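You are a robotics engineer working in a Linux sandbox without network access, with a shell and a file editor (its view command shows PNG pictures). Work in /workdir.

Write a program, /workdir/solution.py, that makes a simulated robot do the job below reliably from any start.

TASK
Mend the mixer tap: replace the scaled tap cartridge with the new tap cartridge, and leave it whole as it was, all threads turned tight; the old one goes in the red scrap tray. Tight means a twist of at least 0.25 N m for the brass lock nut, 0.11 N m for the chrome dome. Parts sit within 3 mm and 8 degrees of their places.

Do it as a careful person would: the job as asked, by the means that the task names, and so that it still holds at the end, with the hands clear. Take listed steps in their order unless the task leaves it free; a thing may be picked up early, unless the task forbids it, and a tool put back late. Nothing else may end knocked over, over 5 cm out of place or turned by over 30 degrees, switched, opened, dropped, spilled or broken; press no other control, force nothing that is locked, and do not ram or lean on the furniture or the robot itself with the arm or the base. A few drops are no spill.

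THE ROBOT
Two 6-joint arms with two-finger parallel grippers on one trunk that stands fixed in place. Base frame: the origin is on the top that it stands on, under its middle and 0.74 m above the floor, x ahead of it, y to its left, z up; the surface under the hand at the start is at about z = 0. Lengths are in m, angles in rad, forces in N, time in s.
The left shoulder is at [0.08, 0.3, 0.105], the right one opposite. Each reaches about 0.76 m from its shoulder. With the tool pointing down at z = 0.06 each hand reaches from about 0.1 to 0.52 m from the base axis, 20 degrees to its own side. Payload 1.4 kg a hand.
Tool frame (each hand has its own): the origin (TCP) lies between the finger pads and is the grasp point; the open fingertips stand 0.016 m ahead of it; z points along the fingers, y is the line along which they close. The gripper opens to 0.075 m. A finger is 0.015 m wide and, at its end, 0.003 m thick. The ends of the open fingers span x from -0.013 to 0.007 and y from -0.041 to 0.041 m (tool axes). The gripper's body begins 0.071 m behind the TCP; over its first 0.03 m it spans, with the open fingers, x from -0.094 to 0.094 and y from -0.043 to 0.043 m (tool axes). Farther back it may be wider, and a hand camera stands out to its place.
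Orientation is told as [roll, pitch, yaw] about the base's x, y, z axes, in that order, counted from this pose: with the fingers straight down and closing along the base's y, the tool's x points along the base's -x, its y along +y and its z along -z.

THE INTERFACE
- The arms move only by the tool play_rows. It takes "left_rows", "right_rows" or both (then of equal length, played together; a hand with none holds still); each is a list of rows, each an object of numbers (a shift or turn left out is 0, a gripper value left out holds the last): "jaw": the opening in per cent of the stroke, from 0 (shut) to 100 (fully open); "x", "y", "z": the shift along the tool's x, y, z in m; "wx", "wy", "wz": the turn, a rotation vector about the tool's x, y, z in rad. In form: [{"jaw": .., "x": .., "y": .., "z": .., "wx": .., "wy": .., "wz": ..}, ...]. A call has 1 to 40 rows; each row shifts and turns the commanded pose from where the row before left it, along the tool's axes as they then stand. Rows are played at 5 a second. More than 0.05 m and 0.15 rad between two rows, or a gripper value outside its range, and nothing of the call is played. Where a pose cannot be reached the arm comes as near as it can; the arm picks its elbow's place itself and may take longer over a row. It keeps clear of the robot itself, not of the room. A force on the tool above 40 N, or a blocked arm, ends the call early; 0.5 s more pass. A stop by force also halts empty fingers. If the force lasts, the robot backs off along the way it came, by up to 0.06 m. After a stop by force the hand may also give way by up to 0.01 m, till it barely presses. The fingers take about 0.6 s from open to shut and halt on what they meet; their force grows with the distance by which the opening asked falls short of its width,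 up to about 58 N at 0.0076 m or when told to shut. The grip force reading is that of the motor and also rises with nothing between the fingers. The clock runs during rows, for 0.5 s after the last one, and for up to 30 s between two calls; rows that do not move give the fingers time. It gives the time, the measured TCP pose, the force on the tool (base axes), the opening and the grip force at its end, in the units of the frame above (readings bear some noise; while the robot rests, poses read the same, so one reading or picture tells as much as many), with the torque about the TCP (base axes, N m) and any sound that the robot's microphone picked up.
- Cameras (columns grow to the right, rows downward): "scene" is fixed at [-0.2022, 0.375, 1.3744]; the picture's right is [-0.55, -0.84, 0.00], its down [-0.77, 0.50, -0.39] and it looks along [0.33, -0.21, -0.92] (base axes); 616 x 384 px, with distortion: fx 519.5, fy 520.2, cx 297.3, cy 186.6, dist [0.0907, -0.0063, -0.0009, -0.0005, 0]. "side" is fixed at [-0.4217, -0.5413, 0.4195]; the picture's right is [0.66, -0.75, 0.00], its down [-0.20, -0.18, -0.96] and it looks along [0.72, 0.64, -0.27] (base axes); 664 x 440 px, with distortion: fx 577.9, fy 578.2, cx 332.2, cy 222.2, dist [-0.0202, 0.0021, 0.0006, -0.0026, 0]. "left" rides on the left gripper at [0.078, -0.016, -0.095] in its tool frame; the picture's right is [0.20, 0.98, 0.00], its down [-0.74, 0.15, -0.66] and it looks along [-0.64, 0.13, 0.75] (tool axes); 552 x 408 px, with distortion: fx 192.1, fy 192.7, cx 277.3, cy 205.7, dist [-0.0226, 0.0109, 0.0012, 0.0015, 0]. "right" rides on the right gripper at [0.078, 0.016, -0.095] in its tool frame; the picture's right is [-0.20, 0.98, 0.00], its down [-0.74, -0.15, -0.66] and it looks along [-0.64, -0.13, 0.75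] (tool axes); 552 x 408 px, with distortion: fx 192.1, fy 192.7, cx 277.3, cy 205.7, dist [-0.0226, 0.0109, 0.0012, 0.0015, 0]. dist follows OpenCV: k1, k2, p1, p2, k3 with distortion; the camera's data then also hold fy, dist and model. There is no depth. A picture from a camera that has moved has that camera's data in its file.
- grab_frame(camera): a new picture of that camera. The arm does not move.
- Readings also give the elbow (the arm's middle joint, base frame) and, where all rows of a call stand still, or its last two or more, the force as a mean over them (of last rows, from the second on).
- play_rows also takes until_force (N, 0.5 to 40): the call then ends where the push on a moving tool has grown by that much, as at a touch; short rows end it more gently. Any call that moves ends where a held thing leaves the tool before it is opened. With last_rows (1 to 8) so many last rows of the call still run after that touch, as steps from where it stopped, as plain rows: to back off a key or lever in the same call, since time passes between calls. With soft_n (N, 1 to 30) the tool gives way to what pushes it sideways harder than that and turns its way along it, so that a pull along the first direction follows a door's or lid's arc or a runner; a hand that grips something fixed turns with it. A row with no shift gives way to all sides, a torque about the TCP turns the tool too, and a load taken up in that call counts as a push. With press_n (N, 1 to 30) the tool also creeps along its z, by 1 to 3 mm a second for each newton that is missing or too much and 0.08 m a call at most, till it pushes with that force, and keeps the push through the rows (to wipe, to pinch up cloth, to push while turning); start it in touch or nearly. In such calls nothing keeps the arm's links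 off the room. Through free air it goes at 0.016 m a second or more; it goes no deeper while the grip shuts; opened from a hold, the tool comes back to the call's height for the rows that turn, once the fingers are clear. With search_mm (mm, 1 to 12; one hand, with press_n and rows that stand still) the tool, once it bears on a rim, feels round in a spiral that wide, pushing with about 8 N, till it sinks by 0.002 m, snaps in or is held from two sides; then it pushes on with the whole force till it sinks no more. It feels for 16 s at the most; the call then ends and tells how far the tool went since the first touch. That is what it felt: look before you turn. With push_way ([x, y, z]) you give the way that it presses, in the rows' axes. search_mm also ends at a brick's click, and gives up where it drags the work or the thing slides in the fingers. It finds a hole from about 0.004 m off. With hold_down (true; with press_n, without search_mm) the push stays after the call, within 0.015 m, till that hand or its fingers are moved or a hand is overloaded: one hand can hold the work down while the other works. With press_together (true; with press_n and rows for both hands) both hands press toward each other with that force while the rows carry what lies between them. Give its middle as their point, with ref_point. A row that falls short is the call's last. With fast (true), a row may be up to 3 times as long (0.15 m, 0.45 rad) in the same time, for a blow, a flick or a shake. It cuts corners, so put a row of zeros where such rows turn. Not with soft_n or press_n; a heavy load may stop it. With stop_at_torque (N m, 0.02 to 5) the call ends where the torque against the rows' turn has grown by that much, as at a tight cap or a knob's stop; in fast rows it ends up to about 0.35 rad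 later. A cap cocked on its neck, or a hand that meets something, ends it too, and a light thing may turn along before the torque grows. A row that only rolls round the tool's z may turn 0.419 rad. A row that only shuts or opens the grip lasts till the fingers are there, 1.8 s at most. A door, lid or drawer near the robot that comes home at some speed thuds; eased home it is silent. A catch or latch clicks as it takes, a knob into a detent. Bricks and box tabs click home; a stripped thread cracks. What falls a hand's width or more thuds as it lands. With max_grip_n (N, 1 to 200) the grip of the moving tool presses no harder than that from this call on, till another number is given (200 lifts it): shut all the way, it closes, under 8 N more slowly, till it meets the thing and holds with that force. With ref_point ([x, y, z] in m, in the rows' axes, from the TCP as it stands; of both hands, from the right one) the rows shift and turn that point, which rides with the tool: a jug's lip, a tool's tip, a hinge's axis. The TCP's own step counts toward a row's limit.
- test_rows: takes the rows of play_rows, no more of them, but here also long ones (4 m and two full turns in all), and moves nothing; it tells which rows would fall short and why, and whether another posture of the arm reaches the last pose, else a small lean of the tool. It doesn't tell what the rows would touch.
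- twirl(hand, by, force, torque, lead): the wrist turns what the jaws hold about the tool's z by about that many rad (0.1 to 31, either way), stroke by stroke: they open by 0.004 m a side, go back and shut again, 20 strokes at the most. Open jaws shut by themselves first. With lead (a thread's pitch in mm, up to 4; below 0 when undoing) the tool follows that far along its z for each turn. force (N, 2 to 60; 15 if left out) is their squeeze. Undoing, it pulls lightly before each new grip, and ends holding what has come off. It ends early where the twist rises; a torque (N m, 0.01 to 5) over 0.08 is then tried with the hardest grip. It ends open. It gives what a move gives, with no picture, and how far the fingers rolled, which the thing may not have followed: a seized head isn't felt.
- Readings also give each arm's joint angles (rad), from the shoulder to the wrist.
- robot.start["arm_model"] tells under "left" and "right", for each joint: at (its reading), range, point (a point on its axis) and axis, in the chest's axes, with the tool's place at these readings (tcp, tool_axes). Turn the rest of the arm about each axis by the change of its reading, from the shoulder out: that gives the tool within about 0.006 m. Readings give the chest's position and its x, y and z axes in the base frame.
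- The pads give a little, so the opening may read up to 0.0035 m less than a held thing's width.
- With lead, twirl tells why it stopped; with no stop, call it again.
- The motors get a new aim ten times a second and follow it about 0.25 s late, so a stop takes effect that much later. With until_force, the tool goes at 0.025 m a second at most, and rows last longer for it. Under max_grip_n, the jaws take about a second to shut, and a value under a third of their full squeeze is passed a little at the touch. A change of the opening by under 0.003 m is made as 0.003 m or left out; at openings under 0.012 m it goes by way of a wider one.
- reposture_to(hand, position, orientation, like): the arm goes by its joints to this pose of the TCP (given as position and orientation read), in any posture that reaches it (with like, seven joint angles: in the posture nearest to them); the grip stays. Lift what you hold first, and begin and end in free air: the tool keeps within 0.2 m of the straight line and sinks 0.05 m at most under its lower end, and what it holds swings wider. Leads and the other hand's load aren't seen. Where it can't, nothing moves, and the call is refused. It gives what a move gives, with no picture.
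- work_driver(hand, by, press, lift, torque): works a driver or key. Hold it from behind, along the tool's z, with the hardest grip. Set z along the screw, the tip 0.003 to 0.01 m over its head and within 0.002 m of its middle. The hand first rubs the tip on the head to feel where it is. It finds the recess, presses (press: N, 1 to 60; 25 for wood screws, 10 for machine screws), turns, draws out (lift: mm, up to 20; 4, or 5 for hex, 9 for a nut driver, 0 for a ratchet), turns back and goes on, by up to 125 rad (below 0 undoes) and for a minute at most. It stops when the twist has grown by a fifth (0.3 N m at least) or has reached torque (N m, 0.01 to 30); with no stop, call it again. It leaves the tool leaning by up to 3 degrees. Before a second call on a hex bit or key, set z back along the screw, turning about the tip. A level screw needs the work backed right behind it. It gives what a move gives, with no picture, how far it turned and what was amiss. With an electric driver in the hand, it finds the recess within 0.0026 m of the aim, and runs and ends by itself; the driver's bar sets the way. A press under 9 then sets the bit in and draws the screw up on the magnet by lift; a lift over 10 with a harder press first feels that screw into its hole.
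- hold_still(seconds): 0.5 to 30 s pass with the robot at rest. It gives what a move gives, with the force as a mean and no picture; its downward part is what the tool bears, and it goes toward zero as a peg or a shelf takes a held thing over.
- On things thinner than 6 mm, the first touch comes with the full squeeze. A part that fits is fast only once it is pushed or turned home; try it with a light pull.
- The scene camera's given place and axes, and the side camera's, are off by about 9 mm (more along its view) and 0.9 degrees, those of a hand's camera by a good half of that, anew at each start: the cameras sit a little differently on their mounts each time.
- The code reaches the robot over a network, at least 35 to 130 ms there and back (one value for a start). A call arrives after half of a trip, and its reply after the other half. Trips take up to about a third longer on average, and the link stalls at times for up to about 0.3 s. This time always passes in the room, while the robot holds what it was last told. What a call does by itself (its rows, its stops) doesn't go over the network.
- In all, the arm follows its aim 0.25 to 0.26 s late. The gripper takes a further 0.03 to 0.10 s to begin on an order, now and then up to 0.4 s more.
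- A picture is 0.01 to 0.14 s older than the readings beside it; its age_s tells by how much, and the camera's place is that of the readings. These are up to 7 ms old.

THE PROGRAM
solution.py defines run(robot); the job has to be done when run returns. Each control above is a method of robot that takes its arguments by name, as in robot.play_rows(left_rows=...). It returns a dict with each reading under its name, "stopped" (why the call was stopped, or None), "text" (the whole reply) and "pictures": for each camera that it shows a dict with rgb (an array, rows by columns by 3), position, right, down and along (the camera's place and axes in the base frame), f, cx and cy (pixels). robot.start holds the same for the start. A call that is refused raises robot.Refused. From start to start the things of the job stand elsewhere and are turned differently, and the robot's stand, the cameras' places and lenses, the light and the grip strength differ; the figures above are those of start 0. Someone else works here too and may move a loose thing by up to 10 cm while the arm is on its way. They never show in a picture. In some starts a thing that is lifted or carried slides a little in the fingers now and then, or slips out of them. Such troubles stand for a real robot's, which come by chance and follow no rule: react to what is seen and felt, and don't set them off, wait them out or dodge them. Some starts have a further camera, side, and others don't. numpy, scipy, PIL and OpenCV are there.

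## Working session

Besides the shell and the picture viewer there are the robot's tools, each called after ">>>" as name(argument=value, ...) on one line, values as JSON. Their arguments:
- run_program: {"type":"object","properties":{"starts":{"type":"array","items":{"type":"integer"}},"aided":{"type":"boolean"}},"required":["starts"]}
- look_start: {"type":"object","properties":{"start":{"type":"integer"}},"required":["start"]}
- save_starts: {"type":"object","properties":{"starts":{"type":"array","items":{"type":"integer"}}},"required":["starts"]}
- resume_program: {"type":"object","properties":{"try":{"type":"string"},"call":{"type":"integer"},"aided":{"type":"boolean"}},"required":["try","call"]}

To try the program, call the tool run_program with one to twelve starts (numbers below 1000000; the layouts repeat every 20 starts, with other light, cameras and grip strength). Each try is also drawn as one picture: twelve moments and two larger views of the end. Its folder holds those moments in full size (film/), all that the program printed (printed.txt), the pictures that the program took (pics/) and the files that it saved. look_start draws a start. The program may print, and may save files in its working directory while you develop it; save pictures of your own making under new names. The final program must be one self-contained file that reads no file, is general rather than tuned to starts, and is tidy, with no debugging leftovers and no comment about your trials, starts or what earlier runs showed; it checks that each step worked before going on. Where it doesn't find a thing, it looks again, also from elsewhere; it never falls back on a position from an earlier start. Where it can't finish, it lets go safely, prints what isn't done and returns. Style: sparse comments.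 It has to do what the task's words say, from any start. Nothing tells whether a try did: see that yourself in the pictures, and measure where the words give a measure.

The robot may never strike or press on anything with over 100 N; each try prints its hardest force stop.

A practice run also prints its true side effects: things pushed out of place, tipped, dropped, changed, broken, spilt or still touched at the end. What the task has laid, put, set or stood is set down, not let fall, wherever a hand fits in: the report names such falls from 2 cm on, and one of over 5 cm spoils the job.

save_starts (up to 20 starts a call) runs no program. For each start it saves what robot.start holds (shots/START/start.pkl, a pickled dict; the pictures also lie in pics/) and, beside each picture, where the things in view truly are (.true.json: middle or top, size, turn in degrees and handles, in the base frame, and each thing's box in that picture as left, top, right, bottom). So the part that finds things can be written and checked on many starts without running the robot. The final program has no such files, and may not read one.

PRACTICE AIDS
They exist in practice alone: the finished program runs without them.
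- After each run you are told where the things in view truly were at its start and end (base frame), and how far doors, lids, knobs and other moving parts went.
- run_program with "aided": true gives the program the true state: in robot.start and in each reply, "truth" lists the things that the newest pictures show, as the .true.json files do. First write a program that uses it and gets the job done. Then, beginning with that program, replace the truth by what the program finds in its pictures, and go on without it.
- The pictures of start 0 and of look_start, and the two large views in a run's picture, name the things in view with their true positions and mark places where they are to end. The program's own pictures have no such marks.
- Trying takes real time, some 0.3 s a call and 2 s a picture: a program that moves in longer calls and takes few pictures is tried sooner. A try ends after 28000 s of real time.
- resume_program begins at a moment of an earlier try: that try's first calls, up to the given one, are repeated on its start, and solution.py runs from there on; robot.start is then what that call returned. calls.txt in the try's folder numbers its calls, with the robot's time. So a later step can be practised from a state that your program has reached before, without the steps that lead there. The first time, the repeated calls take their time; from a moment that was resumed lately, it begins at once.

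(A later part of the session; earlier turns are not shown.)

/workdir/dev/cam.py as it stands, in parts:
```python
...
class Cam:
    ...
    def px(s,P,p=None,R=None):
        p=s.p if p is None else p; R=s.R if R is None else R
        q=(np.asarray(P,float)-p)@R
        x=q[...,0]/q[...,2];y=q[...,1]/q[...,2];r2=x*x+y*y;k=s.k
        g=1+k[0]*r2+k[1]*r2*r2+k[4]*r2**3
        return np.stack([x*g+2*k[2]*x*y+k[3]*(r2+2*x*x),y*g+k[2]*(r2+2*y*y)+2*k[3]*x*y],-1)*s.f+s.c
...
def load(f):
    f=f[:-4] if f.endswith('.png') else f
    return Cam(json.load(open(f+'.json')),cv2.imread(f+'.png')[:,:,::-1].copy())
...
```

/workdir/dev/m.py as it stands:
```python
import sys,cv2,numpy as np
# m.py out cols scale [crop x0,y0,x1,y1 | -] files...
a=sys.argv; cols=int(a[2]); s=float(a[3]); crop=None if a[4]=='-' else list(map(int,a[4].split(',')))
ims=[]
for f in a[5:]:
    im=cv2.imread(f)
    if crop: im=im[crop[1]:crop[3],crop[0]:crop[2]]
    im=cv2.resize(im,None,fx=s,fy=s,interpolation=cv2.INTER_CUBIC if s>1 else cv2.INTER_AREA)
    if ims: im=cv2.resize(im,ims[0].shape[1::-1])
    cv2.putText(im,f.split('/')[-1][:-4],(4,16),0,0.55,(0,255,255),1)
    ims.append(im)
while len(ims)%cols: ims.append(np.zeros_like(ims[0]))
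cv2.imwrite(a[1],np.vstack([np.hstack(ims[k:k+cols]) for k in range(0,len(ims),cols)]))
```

View /workdir/v/a.png

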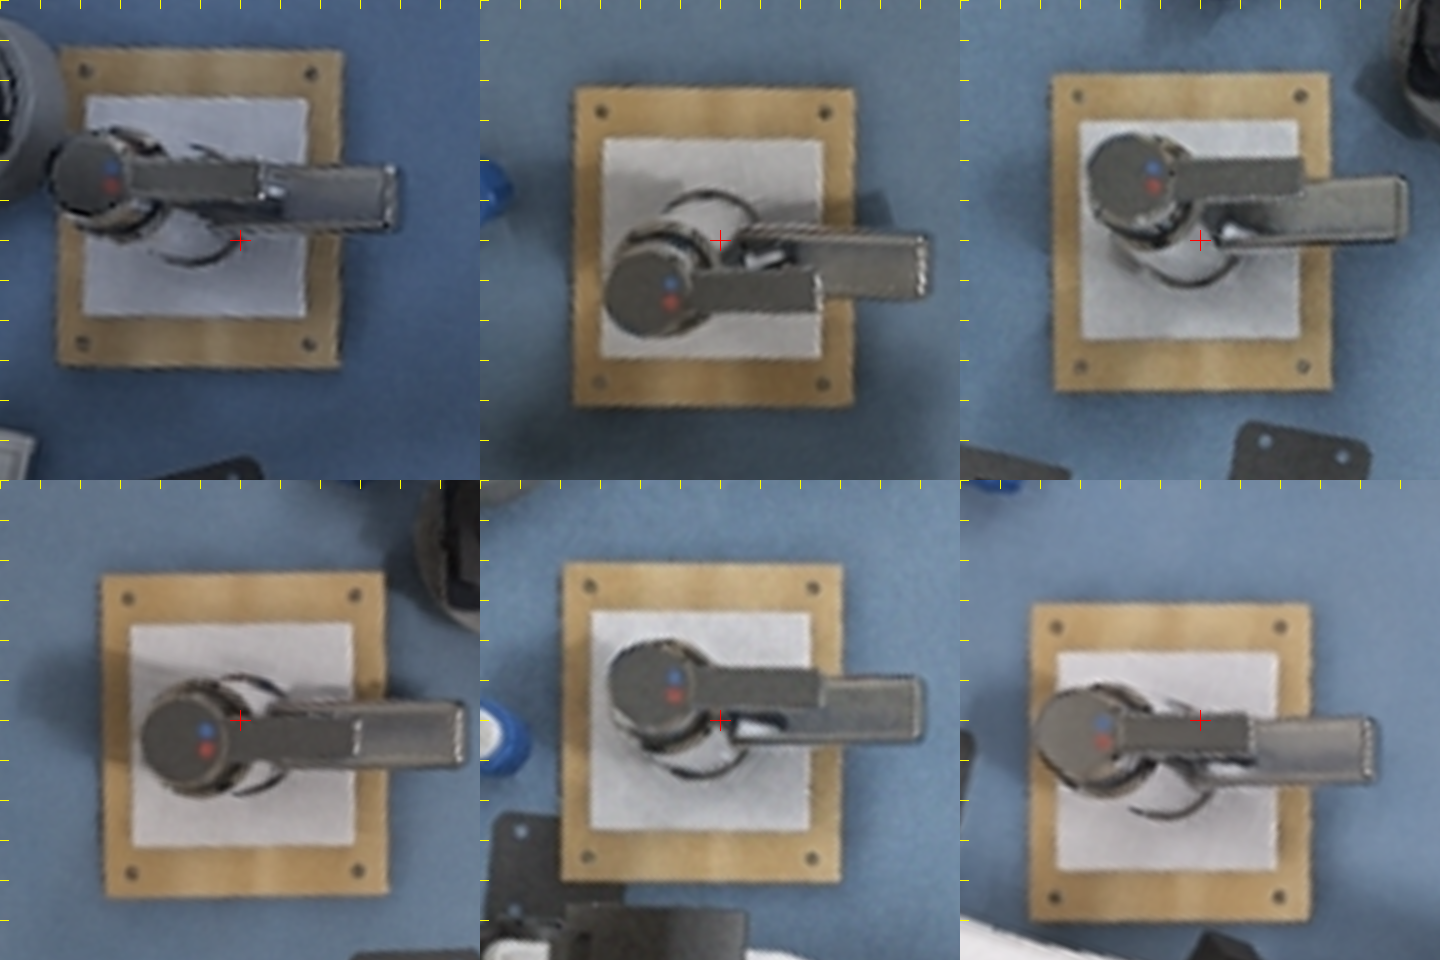

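```bash
cd /workdir; cat > dev/mv.py <<'E'
import numpy as np, os, pickle, time
from scipy.spatial.transform import Rotation as Ro
R0=np.diag([-1.,1,-1])
def rot(o): return Ro.from_euler('xyz',o).as_matrix()@R0
def Rz(a): return Ro.from_rotvec([0,0,a]).as_matrix()
def Ry(a): return Ro.from_rotvec([0,a,0]).as_matrix()
def rows_to(p0,Ra,p1,Rb,step=0.02,ang=0.12):
    w=Ro.from_matrix(Ra.T@Rb).as_rotvec(); d=p1-p0
    n=int(max(1,np.ceil(np.linalg.norm(d)/step),np.ceil(np.linalg.norm(w)/ang)))
    out=[];R=Ra
    for i in range(n):
        s=R.T@d/n
        out.append(dict(x=s[0],y=s[1],z=s[2],wx=w[0]/n,wy=w[1]/n,wz=w[2]/n))
        R=R@Ro.from_rotvec(w/n).as_matrix()
    return out
LOG=[]
class H:
    def __init__(s,robot,h):
        s.robot=robot;s.h=h;s.r=robot.start;s.sync()
    def sync(s): s.p=np.array(s.r[s.h+'_position']);s.R=rot(s.r[s.h+'_orientation'])
    def play(s,rows,**k):
        s.r=r=s.robot.play_rows(**{s.h+'_rows':rows},**k);s.show();return r
    def show(s):
        r=s.r;h=s.h
        print('t',r['clock'],r[h+'_position'],r[h+'_orientation'],'F',r[h+'_force'],'M',r[h+'_moment'],'w',r[h+'_grip_width'],r[h+'_grasp_force'],'q',r[h+'_joint angles'],r['stopped'] or '',[l for l in r['text'].split('\n') if not l.startswith(('left_','right_','chest','clock')) and 'joints allow' not in l])
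    def go(s,p1,R1,**k):
        p1=np.array(p1,float)
        r=s.play(rows_to(s.p,s.R,p1,R1),**k);s.p,s.R=p1,R1
        if r['stopped'] or 'out of reach' in r['text']: s.sync()
        return r
    def jaw(s,j,**k): return s.play([dict(jaw=j),{}],**k)
    def pic(s,cam=None):
        r=s.robot.grab_frame(camera=cam or s.h)
        LOG.append(dict(pic=r['pictures'][cam or s.h],r={k:v for k,v in s.r.items() if k!='pictures'},truth=r.get('truth'),h=s.h,cam=cam or s.h))
        pickle.dump(LOG,open('log.pkl','wb'));return r
E
cat > solution.py <<'E'
import sys; sys.path.insert(0,'/workdir/dev')
from mv import *
def run(robot):
    T={t['name']:t for t in robot.start['truth'] if 'centre' in t}
    tap=np.array(T['chrome dome']['centre'])*[1,1,0]
    for h,sg in (('right',-1),('left',1)):
        a=H(robot,h)
        a.go([0.30,sg*0.30,0.13],R0)
        a.go([0.23,sg*0.34,0.06],R0)
        for j in (100,75,50,25,0):
            a.jaw(j);a.pic()
        a.jaw(100)
        a.go([0.30,sg*0.30,0.13],R0)
    a=H(robot,'right');a.r=robot.hold_still(seconds=0.5);a.sync()
    a.go([0.3,-0.3,0.16],R0)
    for yaw in (0.7,1.5,2.3,1.5,0.7,0,-0.8,0):
        a.go(tap+[0,0,0.163],Rz(yaw)@R0);a.pic()
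    for d in (0.06,0.12):
        a.go(tap+[0,d,0.155],Rz(0.7)@R0);a.pic()
E
```

```text
(no output)
```

>>> run_program(starts=[4,15,8], aided=true)

```text
start 4: the program ran to its end; ended at 50 s after 50 calls; force stops 0; side effects: none; picture: runs/004_start4/film.png
truly, at the start (base frame, m): new tap cartridge middle [0.193, 0.011, 0.032], turned -155.0 degrees; chrome dome middle [0.228, -0.162, 0.085], turned 91.0 degrees; tap lever middle [0.256, -0.161, 0.117], turned 91.0 degrees; red scrap tray top [0.246, 0.133, 0.004], turned -109.0 degrees; red scrap tray middle [0.246, 0.133, 0.014], turned 71.0 degrees
truly, at the end (base frame, m): new tap cartridge middle [0.193, 0.011, 0.032], turned -155.0 degrees; chrome dome middle [0.228, -0.162, 0.085], turned 91.0 degrees; tap lever middle [0.256, -0.161, 0.117], turned 91.0 degrees; red scrap tray top [0.246, 0.133, 0.004], turned -109.0 degrees; red scrap tray middle [0.246, 0.133, 0.014], turned 71.0 degrees
381 0.1 q [-0.185, -0.171, 0.0, 2.241, 1.08, 1.566, -0.18]  []
t 22.1 [0.2293, 0.3389, 0.0607] [-0.005, 0.007, 0.001] F [0.2, -0.3, -0.2] M [-0.03, 0.0, 0.01] w 0.0189 0.2 q [-0.183, -0.171, 0.0, 2.241, 1.08, 1.566, -0.18]  []
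t 23.5 [0.2293, 0.3389, 0.0607] [-0.005, 0.007, 0.003] F [1.2, 1.2, 0.0] M [-0.02, 0.01, 0.04] w 0.0 39.9 q [-0.183, -0.171, 0.0, 2.241, 1.08, 1.567, -0.18]  []
t 25.1 [0.2293, 0.339, 0.0607] [-0.005, 0.009, 0.003] F [1.1, 0.6, 1.1] M [-0.03, 0.0, 0.02] w 0.075 0.0 q [-0.183, -0.171, 0.0, 2.241, 1.08, 1.567, -0.18]  []
t 26.9 [0.299, 0.3012, 0.1283] [-0.007, -0.002, 0.002] F [-3.1, -0.5, -2.0] M [-0.03, -0.04, -0.01] w 0.075 0.1 q [-0.009, 0.038, 0.0, 1.773, 1.328, 1.564, -0.005]  []
t 29.1 [0.2991, -0.3001, 0.1591] [0.004, -0.002, 0.0] F [-1.5, -0.4, -2.4] M [-0.03, 0.0, -0.02] w 0.075 0.1 q [-0.002, 0.045, 0.0, 1.644, 1.45, 1.567, -0.003]  []
t 31.3 [0.2282, -0.1636, 0.1626] [0.003, 0.005, 0.688] F [-1.0, -0.8, -1.5] M [0.03, -0.01, 0.0] w 0.075 0.0 q [0.681, -0.031, 0.0, 1.707, 1.47, 1.567, -0.007]  []
t 33.5 [0.2316, -0.1599, 0.1628] [0.005, 0.002, 1.49] F [1.0, -0.2, 0.9] M [0.0, -0.02, -0.02] w 0.075 0.3 q [0.808, -0.056, 0.0, 1.73, 1.471, 1.567, -0.682]  []
t 35.7 [0.2311, -0.1597, 0.1635] [0.004, -0.002, 2.29] F [1.2, 1.6, 1.6] M [0.0, 0.03, -0.06] w 0.075 0.0 q [0.881, -0.168, 0.0, 1.826, 1.489, 1.569, -1.408]  []
t 37.9 [0.2259, -0.1635, 0.1628] [0.01, 0.007, 1.508] F [-1.2, -1.4, -0.9] M [-0.03, 0.06, 0.03] w 0.075 0.2 q [0.817, -0.075, 0.0, 1.751, 1.48, 1.567, -0.691]  []
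t 40.1 [0.2261, -0.162, 0.1626] [0.0, 0.013, 0.707] F [-0.6, -0.6, 0.1] M [0.01, 0.01, 0.01] w 0.075 0.1 q [0.696, -0.028, 0.0, 1.705, 1.475, 1.571, -0.01]  []
t 42.2 [0.2297, -0.1593, 0.1633] [-0.005, 0.009, 0.01] F [0.0, 1.6, 1.1] M [0.0, -0.02, 0.02] w 0.075 0.0 q [0.585, -0.044, 0.0, 1.717, 1.477, 1.571, 0.574]  []
t 44.4 [0.2317, -0.1596, 0.1632] [0.0, 0.0, -0.785] F [1.7, 1.6, 0.6] M [0.02, 0.04, 0.05] w 0.075 0.1 q [0.494, -0.15, 0.0, 1.812, 1.478, 1.571, 1.279]  []
t 46.5 [0.2276, -0.1638, 0.1624] [-0.009, 0.012, -0.012] F [-1.4, -0.8, -1.8] M [0.0, 0.0, 0.01] w 0.075 0.0 q [0.571, -0.058, 0.0, 1.735, 1.478, 1.571, 0.583]  []
t 48.5 [0.2268, -0.1057, 0.1558] [-0.002, 0.009, 0.69] F [-0.9, -0.9, -1.6] M [0.0, -0.01, -0.01] w 0.075 0.1 q [0.836, 0.119, 0.0, 1.581, 1.452, 1.571, 0.147]  []
t 50.0 [0.2299, -0.0436, 0.1559] [0.002, -0.007, 0.7] F [-1.2, -2.9, -0.6] M [0.03, -0.01, 0.02] w 0.075 0.2 q [0.949, 0.304, 0.0, 1.349, 1.482, 1.571, 0.25]  []

start 15: the program ran to its end; ended at 48 s after 50 calls; force stops 0; side effects: none; picture: runs/004_start15/film.png
truly, at the start (base frame, m): new tap cartridge middle [0.354, 0.017, 0.032], turned -137.0 degrees; chrome dome middle [0.233, -0.12, 0.085], turned 83.0 degrees; tap lever middle [0.261, -0.124, 0.117], turned 83.0 degrees; red scrap tray top [0.245, 0.196, 0.004], turned -61.0 degrees; red scrap tray middle [0.245, 0.196, 0.014], turned 119.0 degrees
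truly, at the end (base frame, m): new tap cartridge middle [0.354, 0.017, 0.032], turned -137.0 degrees; chrome dome middle [0.233, -0.12, 0.085], turned 83.0 degrees; tap lever middle [0.261, -0.124, 0.117], turned 83.0 degrees; red scrap tray top [0.245, 0.196, 0.004], turned -61.0 degrees; red scrap tray middle [0.245, 0.196, 0.014], turned 119.0 degrees
191 0.0 q [-0.18, -0.169, 0.0, 2.243, 1.075, 1.569, -0.178]  []
t 22.4 [0.2304, 0.3391, 0.06] [-0.001, 0.005, 0.005] F [0.3, 0.4, 0.7] M [0.01, 0.02, 0.04] w 0.0 40.8 q [-0.182, -0.169, 0.0, 2.243, 1.075, 1.569, -0.178]  []
t 24.0 [0.2305, 0.3393, 0.06] [0.0, 0.005, 0.004] F [0.7, -0.1, -0.4] M [0.0, -0.01, 0.01] w 0.0749 0.1 q [-0.182, -0.169, 0.0, 2.243, 1.073, 1.571, -0.178]  []
t 25.8 [0.298, 0.3018, 0.1287] [-0.002, -0.002, 0.0] F [-1.8, 0.7, -1.1] M [0.04, -0.06, 0.0] w 0.0749 0.1 q [-0.009, 0.035, 0.0, 1.775, 1.33, 1.569, -0.007]  []
t 27.9 [0.2994, -0.2998, 0.1597] [0.003, -0.004, 0.002] F [-2.3, -1.0, -0.7] M [0.01, -0.05, 0.02] w 0.0749 0.0 q [-0.002, 0.047, 0.0, 1.641, 1.452, 1.567, -0.003]  []
t 30.5 [0.2341, -0.1213, 0.1633] [0.007, 0.003, 0.695] F [-0.4, -2.7, -0.7] M [0.03, 0.01, -0.01] w 0.0749 0.2 q [0.78, 0.091, 0.0, 1.578, 1.475, 1.564, 0.086]  []
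t 32.6 [0.2377, -0.1173, 0.163] [0.01, 0.004, 1.485] F [1.5, 2.3, 1.4] M [0.02, -0.01, -0.01] w 0.0749 0.0 q [0.892, 0.086, 0.0, 1.585, 1.478, 1.564, -0.593]  []
t 34.7 [0.2372, -0.1175, 0.1635] [0.01, -0.005, 2.285] F [1.2, 1.1, 1.1] M [0.01, 0.0, -0.03] w 0.0749 0.0 q [0.963, -0.021, 0.0, 1.695, 1.478, 1.564, -1.321]  []
t 36.8 [0.2338, -0.1191, 0.1637] [0.009, 0.004, 1.511] F [-0.9, -1.3, -2.0] M [-0.01, 0.01, -0.02] w 0.0749 0.0 q [0.902, 0.068, 0.0, 1.602, 1.48, 1.566, -0.609]  []
t 39.0 [0.2334, -0.1192, 0.1637] [0.004, 0.005, 0.707] F [-0.1, -0.1, -0.5] M [-0.02, 0.0, 0.02] w 0.0749 0.0 q [0.789, 0.098, 0.0, 1.569, 1.478, 1.567, 0.082]  []
t 40.9 [0.2364, -0.1166, 0.163] [-0.004, 0.011, 0.014] F [1.1, 1.5, 0.8] M [0.01, -0.02, 0.01] w 0.0749 0.1 q [0.693, 0.075, 0.0, 1.599, 1.48, 1.567, 0.679]  []
t 43.0 [0.2361, -0.1166, 0.1629] [-0.01, 0.004, -0.794] F [0.5, 0.3, 0.5] M [-0.01, 0.0, 0.03] w 0.0749 0.1 q [0.632, -0.04, 0.0, 1.716, 1.477, 1.569, 1.426]  []
t 45.1 [0.2338, -0.1219, 0.1635] [-0.004, 0.009, -0.014] F [-0.2, -1.4, -1.2] M [-0.01, 0.02, -0.04] w 0.0749 0.1 q [0.682, 0.051, 0.0, 1.623, 1.478, 1.567, 0.696]  []
t 47.0 [0.2345, -0.0612, 0.1569] [0.004, 0.004, 0.684] F [-0.8, -2.2, -1.9] M [-0.01, -0.02, -0.05] w 0.0749 0.1 q [0.904, 0.267, 0.0, 1.396, 1.482, 1.566, 0.22]  []
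t 48.3 [0.2363, -0.018, 0.1561] [0.007, -0.002, 0.697] F [1.1, -0.3, 0.4] M [0.0, -0.04, 0.05] w 0.0749 0.1 q [0.974, 0.415, 0.0, 1.197, 1.525, 1.566, 0.278]  ['right hand out of reach, approached as far as the arm can: row 3 (row 3: joint 4 at its end (1 is at the shoulder); short by 0.017 m and 0.0 rad)']

start 8: the program ran to its end; ended at 47 s after 50 calls; force stops 0; side effects: none; picture: runs/004_start8/film.png
truly, at the start (base frame, m): new tap cartridge middle [0.145, -0.155, 0.032], turned 96.0 degrees; chrome dome middle [0.267, -0.173, 0.085], turned 95.0 degrees; tap lever middle [0.296, -0.171, 0.117], turned 95.0 degrees; red scrap tray top [0.152, 0.123, 0.004], turned -117.0 degrees; red scrap tray middle [0.152, 0.123, 0.014], turned 63.0 degrees
truly, at the end (base frame, m): new tap cartridge middle [0.145, -0.155, 0.032], turned 96.0 degrees; chrome dome middle [0.267, -0.173, 0.085], turned 95.0 degrees; tap lever middle [0.296, -0.171, 0.117], turned 95.0 degrees; red scrap tray top [0.152, 0.123, 0.004], turned -117.0 degrees; red scrap tray middle [0.152, 0.123, 0.014], turned 63.0 degrees
175, 0.0, 2.244, 1.075, 1.567, -0.185]  []
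t 20.9 [0.2295, 0.3398, 0.0605] [-0.003, 0.002, 0.002] F [1.0, 1.1, 0.1] M [0.0, -0.02, -0.03] w 0.0191 0.0 q [-0.187, -0.176, 0.0, 2.244, 1.075, 1.569, -0.185]  []
t 22.2 [0.2294, 0.34, 0.0604] [-0.003, 0.002, 0.003] F [0.9, 0.3, 1.2] M [0.0, 0.04, 0.02] w 0.0 42.2 q [-0.188, -0.175, 0.0, 2.244, 1.075, 1.567, -0.185]  []
t 24.0 [0.2292, 0.34, 0.0604] [-0.003, 0.004, 0.003] F [0.9, -0.3, 0.3] M [0.01, -0.01, 0.04] w 0.0751 0.0 q [-0.188, -0.175, 0.0, 2.244, 1.077, 1.567, -0.185]  []
t 25.8 [0.2985, 0.3002, 0.1285] [-0.005, 0.0, 0.003] F [-1.4, 0.2, -0.4] M [-0.03, -0.05, -0.03] w 0.0751 0.2 q [-0.005, 0.038, 0.0, 1.773, 1.33, 1.566, -0.002]  []
t 27.8 [0.2996, -0.2996, 0.1593] [0.003, 0.002, 0.002] F [-2.7, -0.2, -2.2] M [0.03, -0.01, 0.0] w 0.0751 0.0 q [-0.002, 0.051, 0.0, 1.637, 1.454, 1.567, -0.002]  []
t 29.8 [0.2676, -0.1751, 0.1635] [0.0, -0.002, 0.686] F [-0.7, -1.4, -0.9] M [0.06, 0.0, -0.02] w 0.0751 0.1 q [0.564, 0.059, 0.0, 1.611, 1.47, 1.571, -0.122]  []
t 31.9 [0.2711, -0.1716, 0.1623] [0.009, 0.005, 1.485] F [2.5, 1.2, 0.9] M [0.02, 0.03, -0.02] w 0.0751 0.0 q [0.674, 0.03, 0.0, 1.648, 1.473, 1.567, -0.81]  []
t 34.0 [0.2706, -0.1713, 0.1634] [0.003, -0.004, 2.286] F [1.1, 0.6, 1.4] M [-0.01, 0.03, -0.05] w 0.0751 0.0 q [0.726, -0.096, 0.0, 1.763, 1.478, 1.567, -1.56]  []
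t 36.0 [0.2658, -0.1724, 0.1632] [0.007, 0.005, 1.515] F [-0.4, -0.9, -2.1] M [-0.01, 0.0, -0.01] w 0.0751 0.1 q [0.688, 0.009, 0.0, 1.667, 1.475, 1.569, -0.827]  []
t 38.1 [0.2657, -0.1726, 0.1628] [0.002, 0.005, 0.712] F [-1.4, -0.2, -0.9] M [0.0, 0.01, 0.05] w 0.0751 0.1 q [0.578, 0.065, 0.0, 1.609, 1.473, 1.569, -0.136]  []
t 40.0 [0.2705, -0.1701, 0.1628] [-0.002, 0.003, 0.014] F [1.7, 1.1, 1.3] M [0.02, -0.01, 0.05] w 0.0751 0.0 q [0.473, 0.065, 0.0, 1.607, 1.473, 1.571, 0.461]  []
t 42.1 [0.2698, -0.171, 0.1628] [-0.009, 0.003, -0.789] F [2.6, 0.6, 1.1] M [0.05, -0.04, 0.01] w 0.0751 0.1 q [0.387, -0.03, 0.0, 1.705, 1.475, 1.571, 1.176]  []
t 44.2 [0.2676, -0.1741, 0.1631] [-0.003, 0.005, -0.014] F [-1.4, -0.8, -0.7] M [0.01, 0.01, -0.05] w 0.0751 0.0 q [0.461, 0.047, 0.0, 1.627, 1.475, 1.571, 0.475]  []
t 46.1 [0.267, -0.1155, 0.1558] [0.002, 0.005, 0.685] F [-1.3, -2.5, -2.6] M [-0.01, -0.03, -0.03] w 0.0751 0.2 q [0.721, 0.201, 0.0, 1.484, 1.464, 1.567, 0.037]  []
t 47.4 [0.2687, -0.0576, 0.1562] [0.003, 0.002, 0.7] F [-1.0, -2.8, -1.4] M [0.01, 0.0, 0.04] w 0.0751 0.1 q [0.84, 0.372, 0.0, 1.258, 1.513, 1.567, 0.138]  []
```

```bash
cd /workdir; P=runs/004_start4/pics; ls $P | grep png | tr '\n' ' '; F=$(ls $P/0*_right.png | sed -n '2p;4p;5p;6p'); G=$(ls $P/0*_left.png | sed -n '2p;4p'); python3 dev/m.py v/a.png 2 2.2 100,150,480,370 $F $G
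```

```text
000_left.png 000_right.png 000_scene.png 000_side.png 004_right.png 007_right.png 009_right.png 011_right.png 013_right.png 021_left.png 023_left.png 025_left.png 028_left.png 030_left.png 037_right.png 040_right.png 042_right.png 044_right.png 047_right.png 049_right.png 051_right.png 054_right.png 056_right.png 058_right.png 
```

View /workdir/v/a.png

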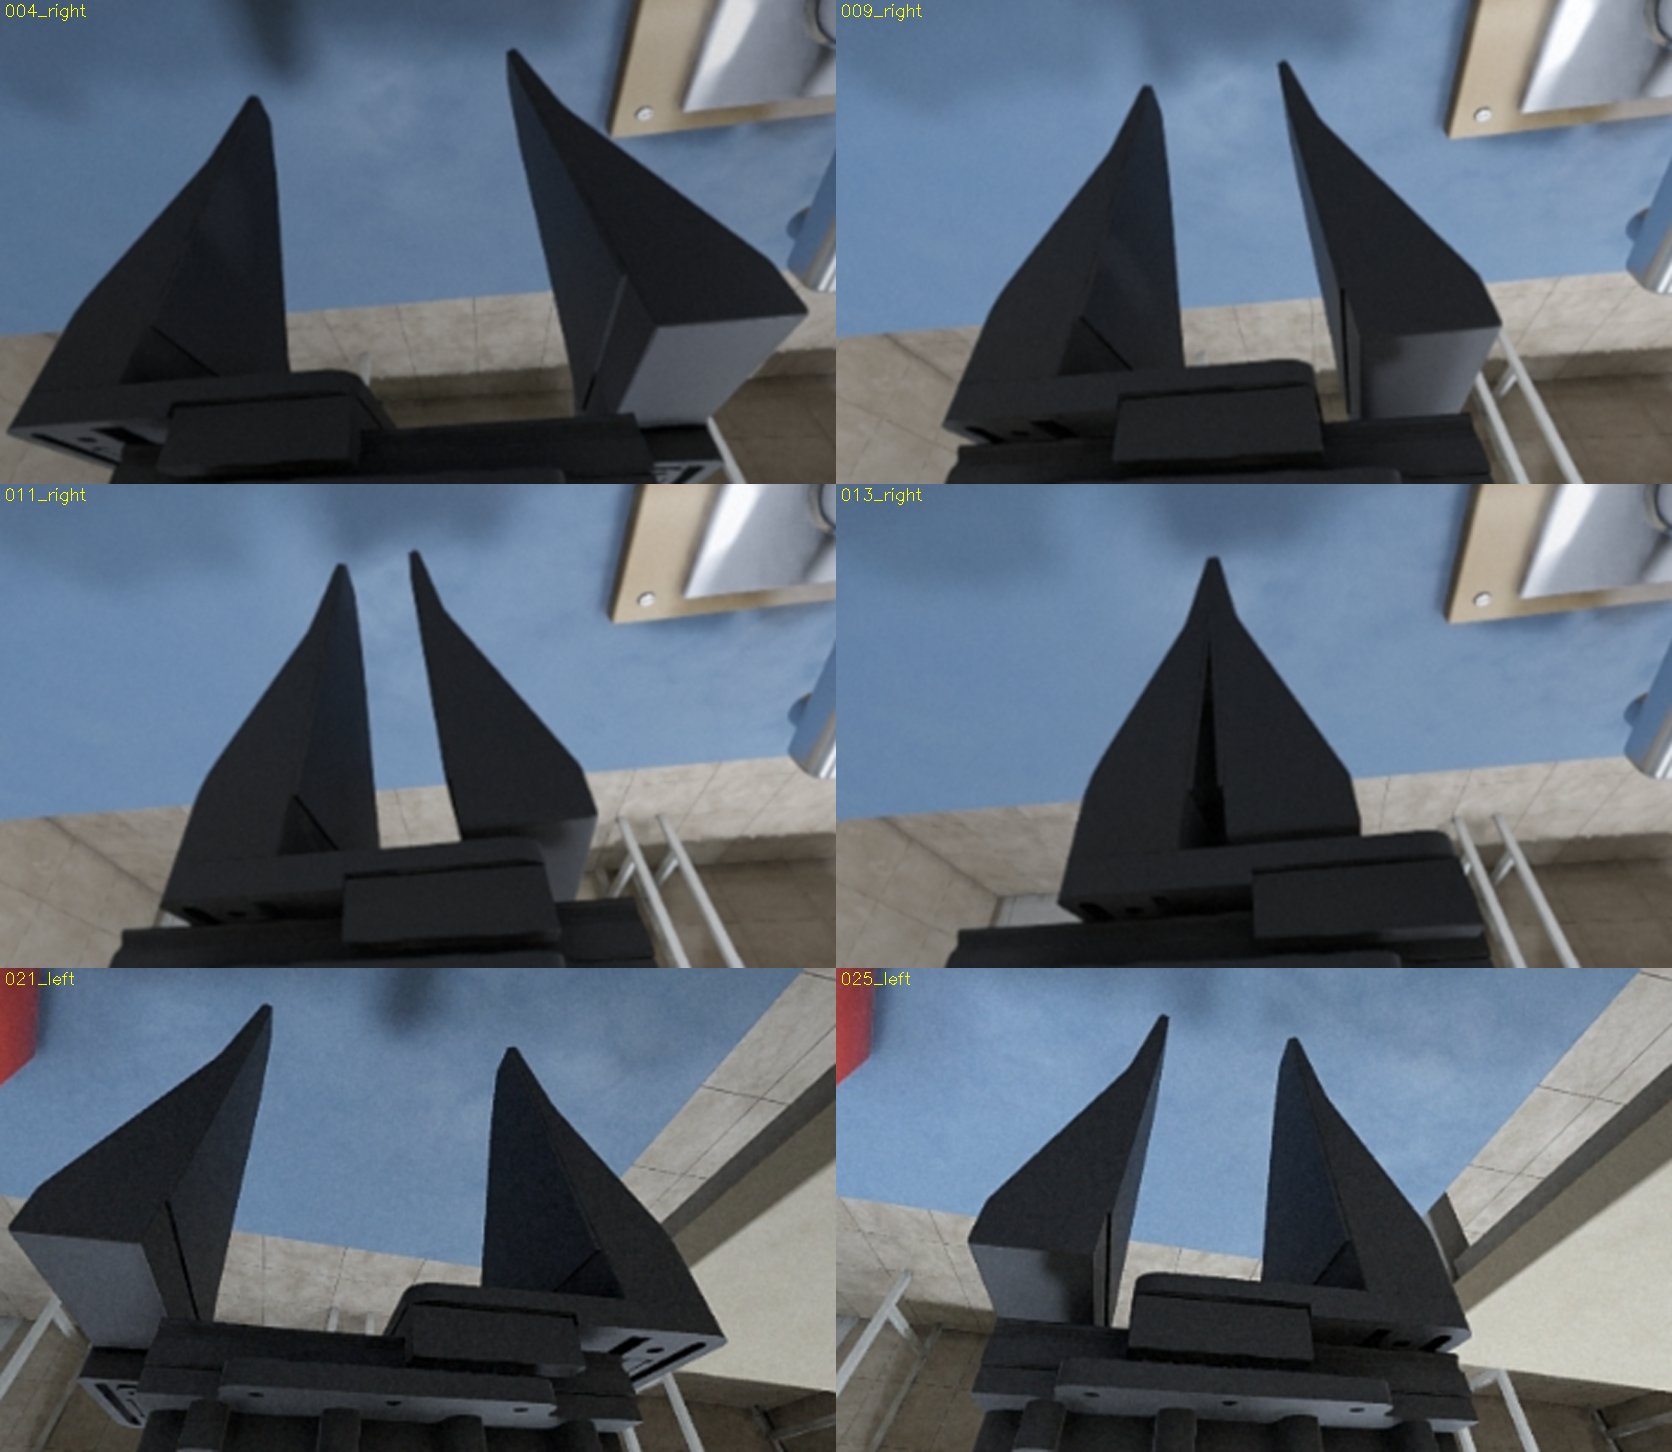

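```bash
cd /workdir/dev; cat > t.py <<'E'
from cam import *
from mv import rot
from scipy.optimize import least_squares
L=pickle.load(open('../runs/004_start4/log.pkl','rb'))
def toolcam(e):
    c=Cam(e['pic']);h=e['h'];p=np.array(e['r'][h+'_position']);R=rot(e['r'][h+'_orientation'])
    c.p=R.T@(c.p-p);c.R=R.T@c.R;return c
for k in (0,2,5,7,12): c=toolcam(L[k]);print(c.p.round(4),c.R.T.round(4).tolist())
c=toolcam(L[0])
obs={'tip':[(254,96),(513,49),(311,86),(447,61)],'far':[(270,120),(510,82),(326,112),None],'kink':[(212,160),(560,107),(275,148),(480,116)],'sh':[(80,308),(770,258),(160,300),(642,272)],'cor':[None,(807,312),None,(664,324)]}
cfg=[(-1,.075),(1,.075),(-1,.0375),(1,.0375)]
for n,o in obs.items():
    def f(x):
        return np.concatenate([c.px([x[0],s*(w/2+x[1])+(x[3] if n!='cor' else 0),x[2]])-(np.array(u)/2.2+[100,150]-0.27) for (s,w),u in zip(cfg,o) if u])
    r=least_squares(f,[0,0,0,0.]);print(n,r.x.round(4),np.abs(r.fun).max().round(2))
E
python3 t.py
```

```text
[ 0.0783  0.0151 -0.0956] [[-0.2029, 0.9792, 0.0016], [-0.7399, -0.1523, -0.6552], [-0.6413, -0.1342, 0.7554]]
[ 0.0785  0.0148 -0.0956] [[-0.2034, 0.9791, 0.0017], [-0.7399, -0.1526, -0.6552], [-0.6413, -0.1345, 0.7554]]
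[ 0.0795 -0.0148 -0.0953] [[0.2024, 0.9793, 0.0018], [-0.7394, 0.154, -0.6554], [-0.6421, 0.1313, 0.7553]]
[ 0.0791 -0.015  -0.0953] [[0.2031, 0.9792, 0.0011], [-0.7392, 0.1541, -0.6556], [-0.6421, 0.1323, 0.7551]]
[ 0.0786  0.0153 -0.0954] [[-0.2027, 0.9792, -0.0001], [-0.7382, -0.1529, -0.657], [-0.6434, -0.1331, 0.7539]]
tip [ 0.0096  0.002   0.0087 -0.0033] 0.56
far [-0.0001  0.0003  0.0071 -0.0031] 0.36
kink [ 0.008   0.0081 -0.0159 -0.0038] 0.69
sh [ 0.0089  0.0247 -0.0584 -0.0007] 5.07
cor [ 0.0094  0.0227 -0.0684  0.    ] 0.07
```

```bash
cd /workdir/dev; cat > t.py <<'E'
from cam import *
from mv import rot
ims=[]
for i in range(20):
    s=pickle.load(open(f'../shots/{i}/start.pkl','rb'))
    out=[]
    for h in ('left','right'):
        c=Cam(s['pictures'][h]);p=np.array(s[h+'_position']);R=rot(s[h+'_orientation'])
        c.p=R.T@(c.p-p);c.R=R.T@c.R
        out+= [(c.p*1000).round(1),c.R[:,2].round(3)]
        im=c.rgb[160:240,190:370,::-1];ims.append(im)
    if i<8: print(i,*out,s['pictures']['left']['cx'],s['pictures']['left']['dist'])
cv2.imwrite('../v/a.png',cv2.resize(np.vstack([np.hstack(ims[k:k+8]) for k in range(0,40,8)]),None,fx=1.2,fy=1.2))
E
python3 t.py
```

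```text
0 [ 79.4 -14.6 -95.4] [-0.643  0.133  0.754] [ 78.4  15.2 -95.6] [-0.643 -0.133  0.754] 277.3 [-0.0226  0.0109  0.0012  0.0015  0.    ]
1 [ 79.1 -14.8 -95.2] [-0.643  0.133  0.754] [ 78.5  15.2 -95.4] [-0.643 -0.134  0.754] 277.3 [-0.0226  0.0109  0.0012  0.0015  0.    ]
2 [ 79.1 -14.9 -95.6] [-0.645  0.133  0.753] [ 78.6  15.1 -95.5] [-0.645 -0.133  0.753] 277.3 [-0.0226  0.0109  0.0012  0.0015  0.    ]
3 [ 79.2 -14.9 -95.3] [-0.642  0.133  0.755] [ 78.8  15.1 -95.7] [-0.641 -0.134  0.756] 277.3 [-0.0226  0.0109  0.0012  0.0015  0.    ]
4 [ 79.1 -14.9 -95.1] [-0.643  0.132  0.755] [ 78.9  15.1 -95.2] [-0.643 -0.134  0.754] 277.3 [-0.0226  0.0109  0.0012  0.0015  0.    ]
5 [ 79.3 -14.5 -95.1] [-0.643  0.132  0.755] [ 78.8  14.9 -95.5] [-0.643 -0.134  0.754] 277.3 [-0.0226  0.0109  0.0012  0.0015  0.    ]
6 [ 79.3 -14.9 -95.4] [-0.644  0.133  0.754] [ 78.5  14.8 -95.4] [-0.643 -0.133  0.754] 277.3 [-0.0226  0.0109  0.0012  0.0015  0.    ]
7 [ 78.5 -14.7 -94.6] [-0.642  0.133  0.755] [ 79.   15.  -95.6] [-0.642 -0.133  0.755] 277.3 [-0.0226  0.0109  0.0012  0.0015  0.    ]
```

View /workdir/v/a.png

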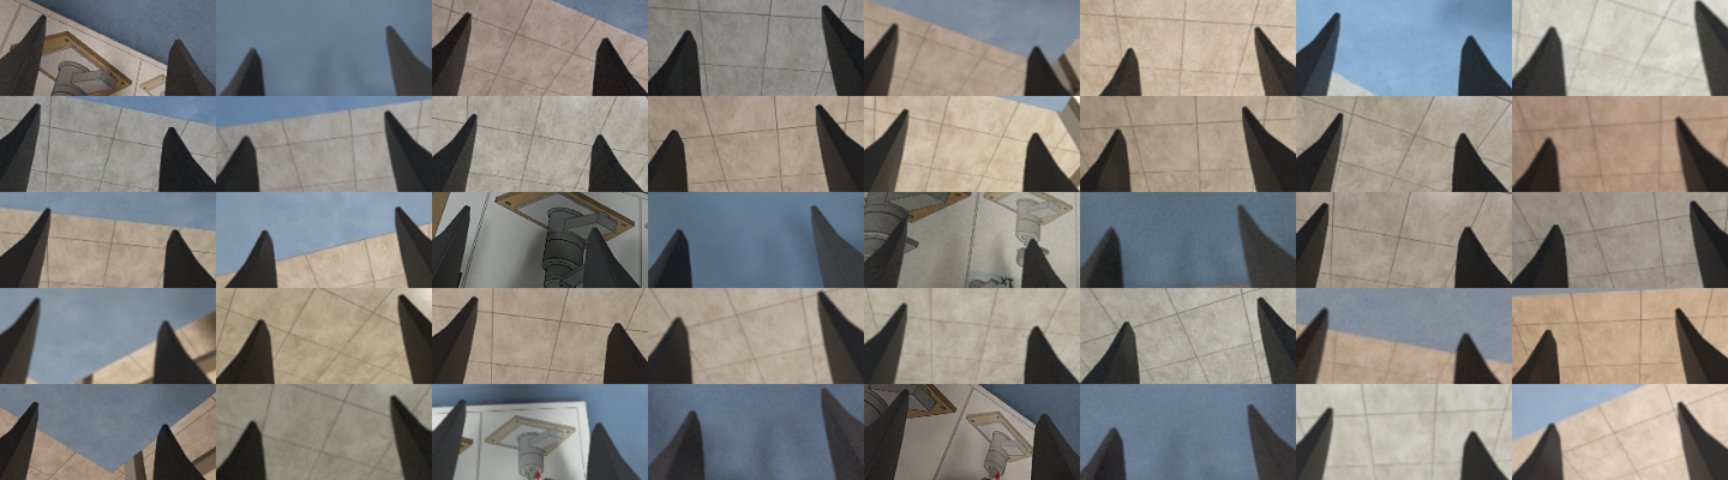

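>>> save_starts(starts=[20,21,22,23,24,25,26,27,28,29,30,31,32,33,34,35,36,37,38,39])

```text
shots/20: start.pkl, pics/000_scene.true.json, pics/000_right.true.json, pics/000_left.true.json, pics/000_side.true.json
shots/21: start.pkl, pics/000_scene.true.json, pics/000_right.true.json, pics/000_left.true.json, pics/000_side.true.json
shots/22: start.pkl, pics/000_scene.true.json, pics/000_right.true.json, pics/000_left.true.json, pics/000_side.true.json
shots/23: start.pkl, pics/000_scene.true.json, pics/000_right.true.json, pics/000_left.true.json, pics/000_side.true.json
shots/24: start.pkl, pics/000_scene.true.json, pics/000_right.true.json, pics/000_left.true.json, pics/000_side.true.json
shots/25: start.pkl, pics/000_scene.true.json, pics/000_right.true.json, pics/000_left.true.json, pics/000_side.true.json
shots/26: start.pkl, pics/000_scene.true.json, pics/000_right.true.json, pics/000_left.true.json, pics/000_side.true.json
shots/27: start.pkl, pics/000_scene.true.json, pics/000_right.true.json, pics/000_left.true.json, pics/000_side.true.json
shots/28: start.pkl, pics/000_scene.true.json, pics/000_right.true.json, pics/000_left.true.json, pics/000_side.true.json
shots/29: start.pkl, pics/000_scene.true.json, pics/000_right.true.json, pics/000_left.true.json, pics/000_side.true.json
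shots/30: start.pkl, pics/000_scene.true.json, pics/000_right.true.json, pics/000_left.true.json, pics/000_side.true.json
shots/31: start.pkl, pics/000_scene.true.json, pics/000_right.true.json, pics/000_left.true.json, pics/000_side.true.json
shots/32: start.pkl, pics/000_scene.true.json, pics/000_right.true.json, pics/000_left.true.json, pics/000_side.true.json
shots/33: start.pkl, pics/000_scene.true.json, pics/000_right.true.json, pics/000_left.true.json, pics/000_side.true.json
shots/34: start.pkl, pics/000_scene.true.json, pics/000_right.true.json, pics/000_left.true.json, pics/000_side.true.json
shots/35: start.pkl, pics/000_scene.true.json, pics/000_right.true.json, pics/000_left.true.json, pics/000_side.true.json
shots/36: start.pkl, pics/000_scene.true.json, pics/000_right.true.json, pics/000_left.true.json, pics/000_side.true.json
shots/37: start.pkl, pics/000_scene.true.json, pics/000_right.true.json, pics/000_left.true.json, pics/000_side.true.json
shots/38: start.pkl, pics/000_scene.true.json, pics/000_right.true.json, pics/000_left.true.json, pics/000_side.true.json
shots/39: start.pkl, pics/000_scene.true.json, pics/000_right.true.json, pics/000_left.true.json, pics/000_side.true.json
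```

>>> save_starts(starts=[40,41,42,43,44,45,46,47,48,49,50,51,52,53,54,55,56,57,58,59])

```text
shots/40: start.pkl, pics/000_scene.true.json, pics/000_right.true.json, pics/000_left.true.json, pics/000_side.true.json
shots/41: start.pkl, pics/000_scene.true.json, pics/000_right.true.json, pics/000_left.true.json, pics/000_side.true.json
shots/42: start.pkl, pics/000_scene.true.json, pics/000_right.true.json, pics/000_left.true.json, pics/000_side.true.json
shots/43: start.pkl, pics/000_scene.true.json, pics/000_right.true.json, pics/000_left.true.json, pics/000_side.true.json
shots/44: start.pkl, pics/000_scene.true.json, pics/000_right.true.json, pics/000_left.true.json, pics/000_side.true.json
shots/45: start.pkl, pics/000_scene.true.json, pics/000_right.true.json, pics/000_left.true.json, pics/000_side.true.json
shots/46: start.pkl, pics/000_scene.true.json, pics/000_right.true.json, pics/000_left.true.json, pics/000_side.true.json
shots/47: start.pkl, pics/000_scene.true.json, pics/000_right.true.json, pics/000_left.true.json, pics/000_side.true.json
shots/48: start.pkl, pics/000_scene.true.json, pics/000_right.true.json, pics/000_left.true.json, pics/000_side.true.json
shots/49: start.pkl, pics/000_scene.true.json, pics/000_right.true.json, pics/000_left.true.json, pics/000_side.true.json
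shots/50: start.pkl, pics/000_scene.true.json, pics/000_right.true.json, pics/000_left.true.json, pics/000_side.true.json
shots/51: start.pkl, pics/000_scene.true.json, pics/000_right.true.json, pics/000_left.true.json, pics/000_side.true.json
shots/52: start.pkl, pics/000_scene.true.json, pics/000_right.true.json, pics/000_left.true.json, pics/000_side.true.json
shots/53: start.pkl, pics/000_scene.true.json, pics/000_right.true.json, pics/000_left.true.json, pics/000_side.true.json
shots/54: start.pkl, pics/000_scene.true.json, pics/000_right.true.json, pics/000_left.true.json, pics/000_side.true.json
shots/55: start.pkl, pics/000_scene.true.json, pics/000_right.true.json, pics/000_left.true.json, pics/000_side.true.json
shots/56: start.pkl, pics/000_scene.true.json, pics/000_right.true.json, pics/000_left.true.json, pics/000_side.true.json
shots/57: start.pkl, pics/000_scene.true.json, pics/000_right.true.json, pics/000_left.true.json, pics/000_side.true.json
shots/58: start.pkl, pics/000_scene.true.json, pics/000_right.true.json, pics/000_left.true.json, pics/000_side.true.json
shots/59: start.pkl, pics/000_scene.true.json, pics/000_right.true.json, pics/000_left.true.json, pics/000_side.true.json
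```

>>> save_starts(starts=[60,61,62,63,64,65,66,67,68,69,70,71,72,73,74,75,76,77,78,79])

```text
shots/60: start.pkl, pics/000_scene.true.json, pics/000_right.true.json, pics/000_left.true.json, pics/000_side.true.json
shots/61: start.pkl, pics/000_scene.true.json, pics/000_right.true.json, pics/000_left.true.json, pics/000_side.true.json
shots/62: start.pkl, pics/000_scene.true.json, pics/000_right.true.json, pics/000_left.true.json, pics/000_side.true.json
shots/63: start.pkl, pics/000_scene.true.json, pics/000_right.true.json, pics/000_left.true.json, pics/000_side.true.json
shots/64: start.pkl, pics/000_scene.true.json, pics/000_right.true.json, pics/000_left.true.json, pics/000_side.true.json
shots/65: start.pkl, pics/000_scene.true.json, pics/000_right.true.json, pics/000_left.true.json, pics/000_side.true.json
shots/66: start.pkl, pics/000_scene.true.json, pics/000_right.true.json, pics/000_left.true.json, pics/000_side.true.json
shots/67: start.pkl, pics/000_scene.true.json, pics/000_right.true.json, pics/000_left.true.json, pics/000_side.true.json
shots/68: start.pkl, pics/000_scene.true.json, pics/000_right.true.json, pics/000_left.true.json, pics/000_side.true.json
shots/69: start.pkl, pics/000_scene.true.json, pics/000_right.true.json, pics/000_left.true.json, pics/000_side.true.json
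shots/70: start.pkl, pics/000_scene.true.json, pics/000_right.true.json, pics/000_left.true.json, pics/000_side.true.json
shots/71: start.pkl, pics/000_scene.true.json, pics/000_right.true.json, pics/000_left.true.json, pics/000_side.true.json
shots/72: start.pkl, pics/000_scene.true.json, pics/000_right.true.json, pics/000_left.true.json, pics/000_side.true.json
shots/73: start.pkl, pics/000_scene.true.json, pics/000_right.true.json, pics/000_left.true.json, pics/000_side.true.json
shots/74: start.pkl, pics/000_scene.true.json, pics/000_right.true.json, pics/000_left.true.json, pics/000_side.true.json
shots/75: start.pkl, pics/000_scene.true.json, pics/000_right.true.json, pics/000_left.true.json, pics/000_side.true.json
shots/76: start.pkl, pics/000_scene.true.json, pics/000_right.true.json, pics/000_left.true.json, pics/000_side.true.json
shots/77: start.pkl, pics/000_scene.true.json, pics/000_right.true.json, pics/000_left.true.json, pics/000_side.true.json
shots/78: start.pkl, pics/000_scene.true.json, pics/000_right.true.json, pics/000_left.true.json, pics/000_side.true.json
shots/79: start.pkl, pics/000_scene.true.json, pics/000_right.true.json, pics/000_left.true.json, pics/000_side.true.json
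```

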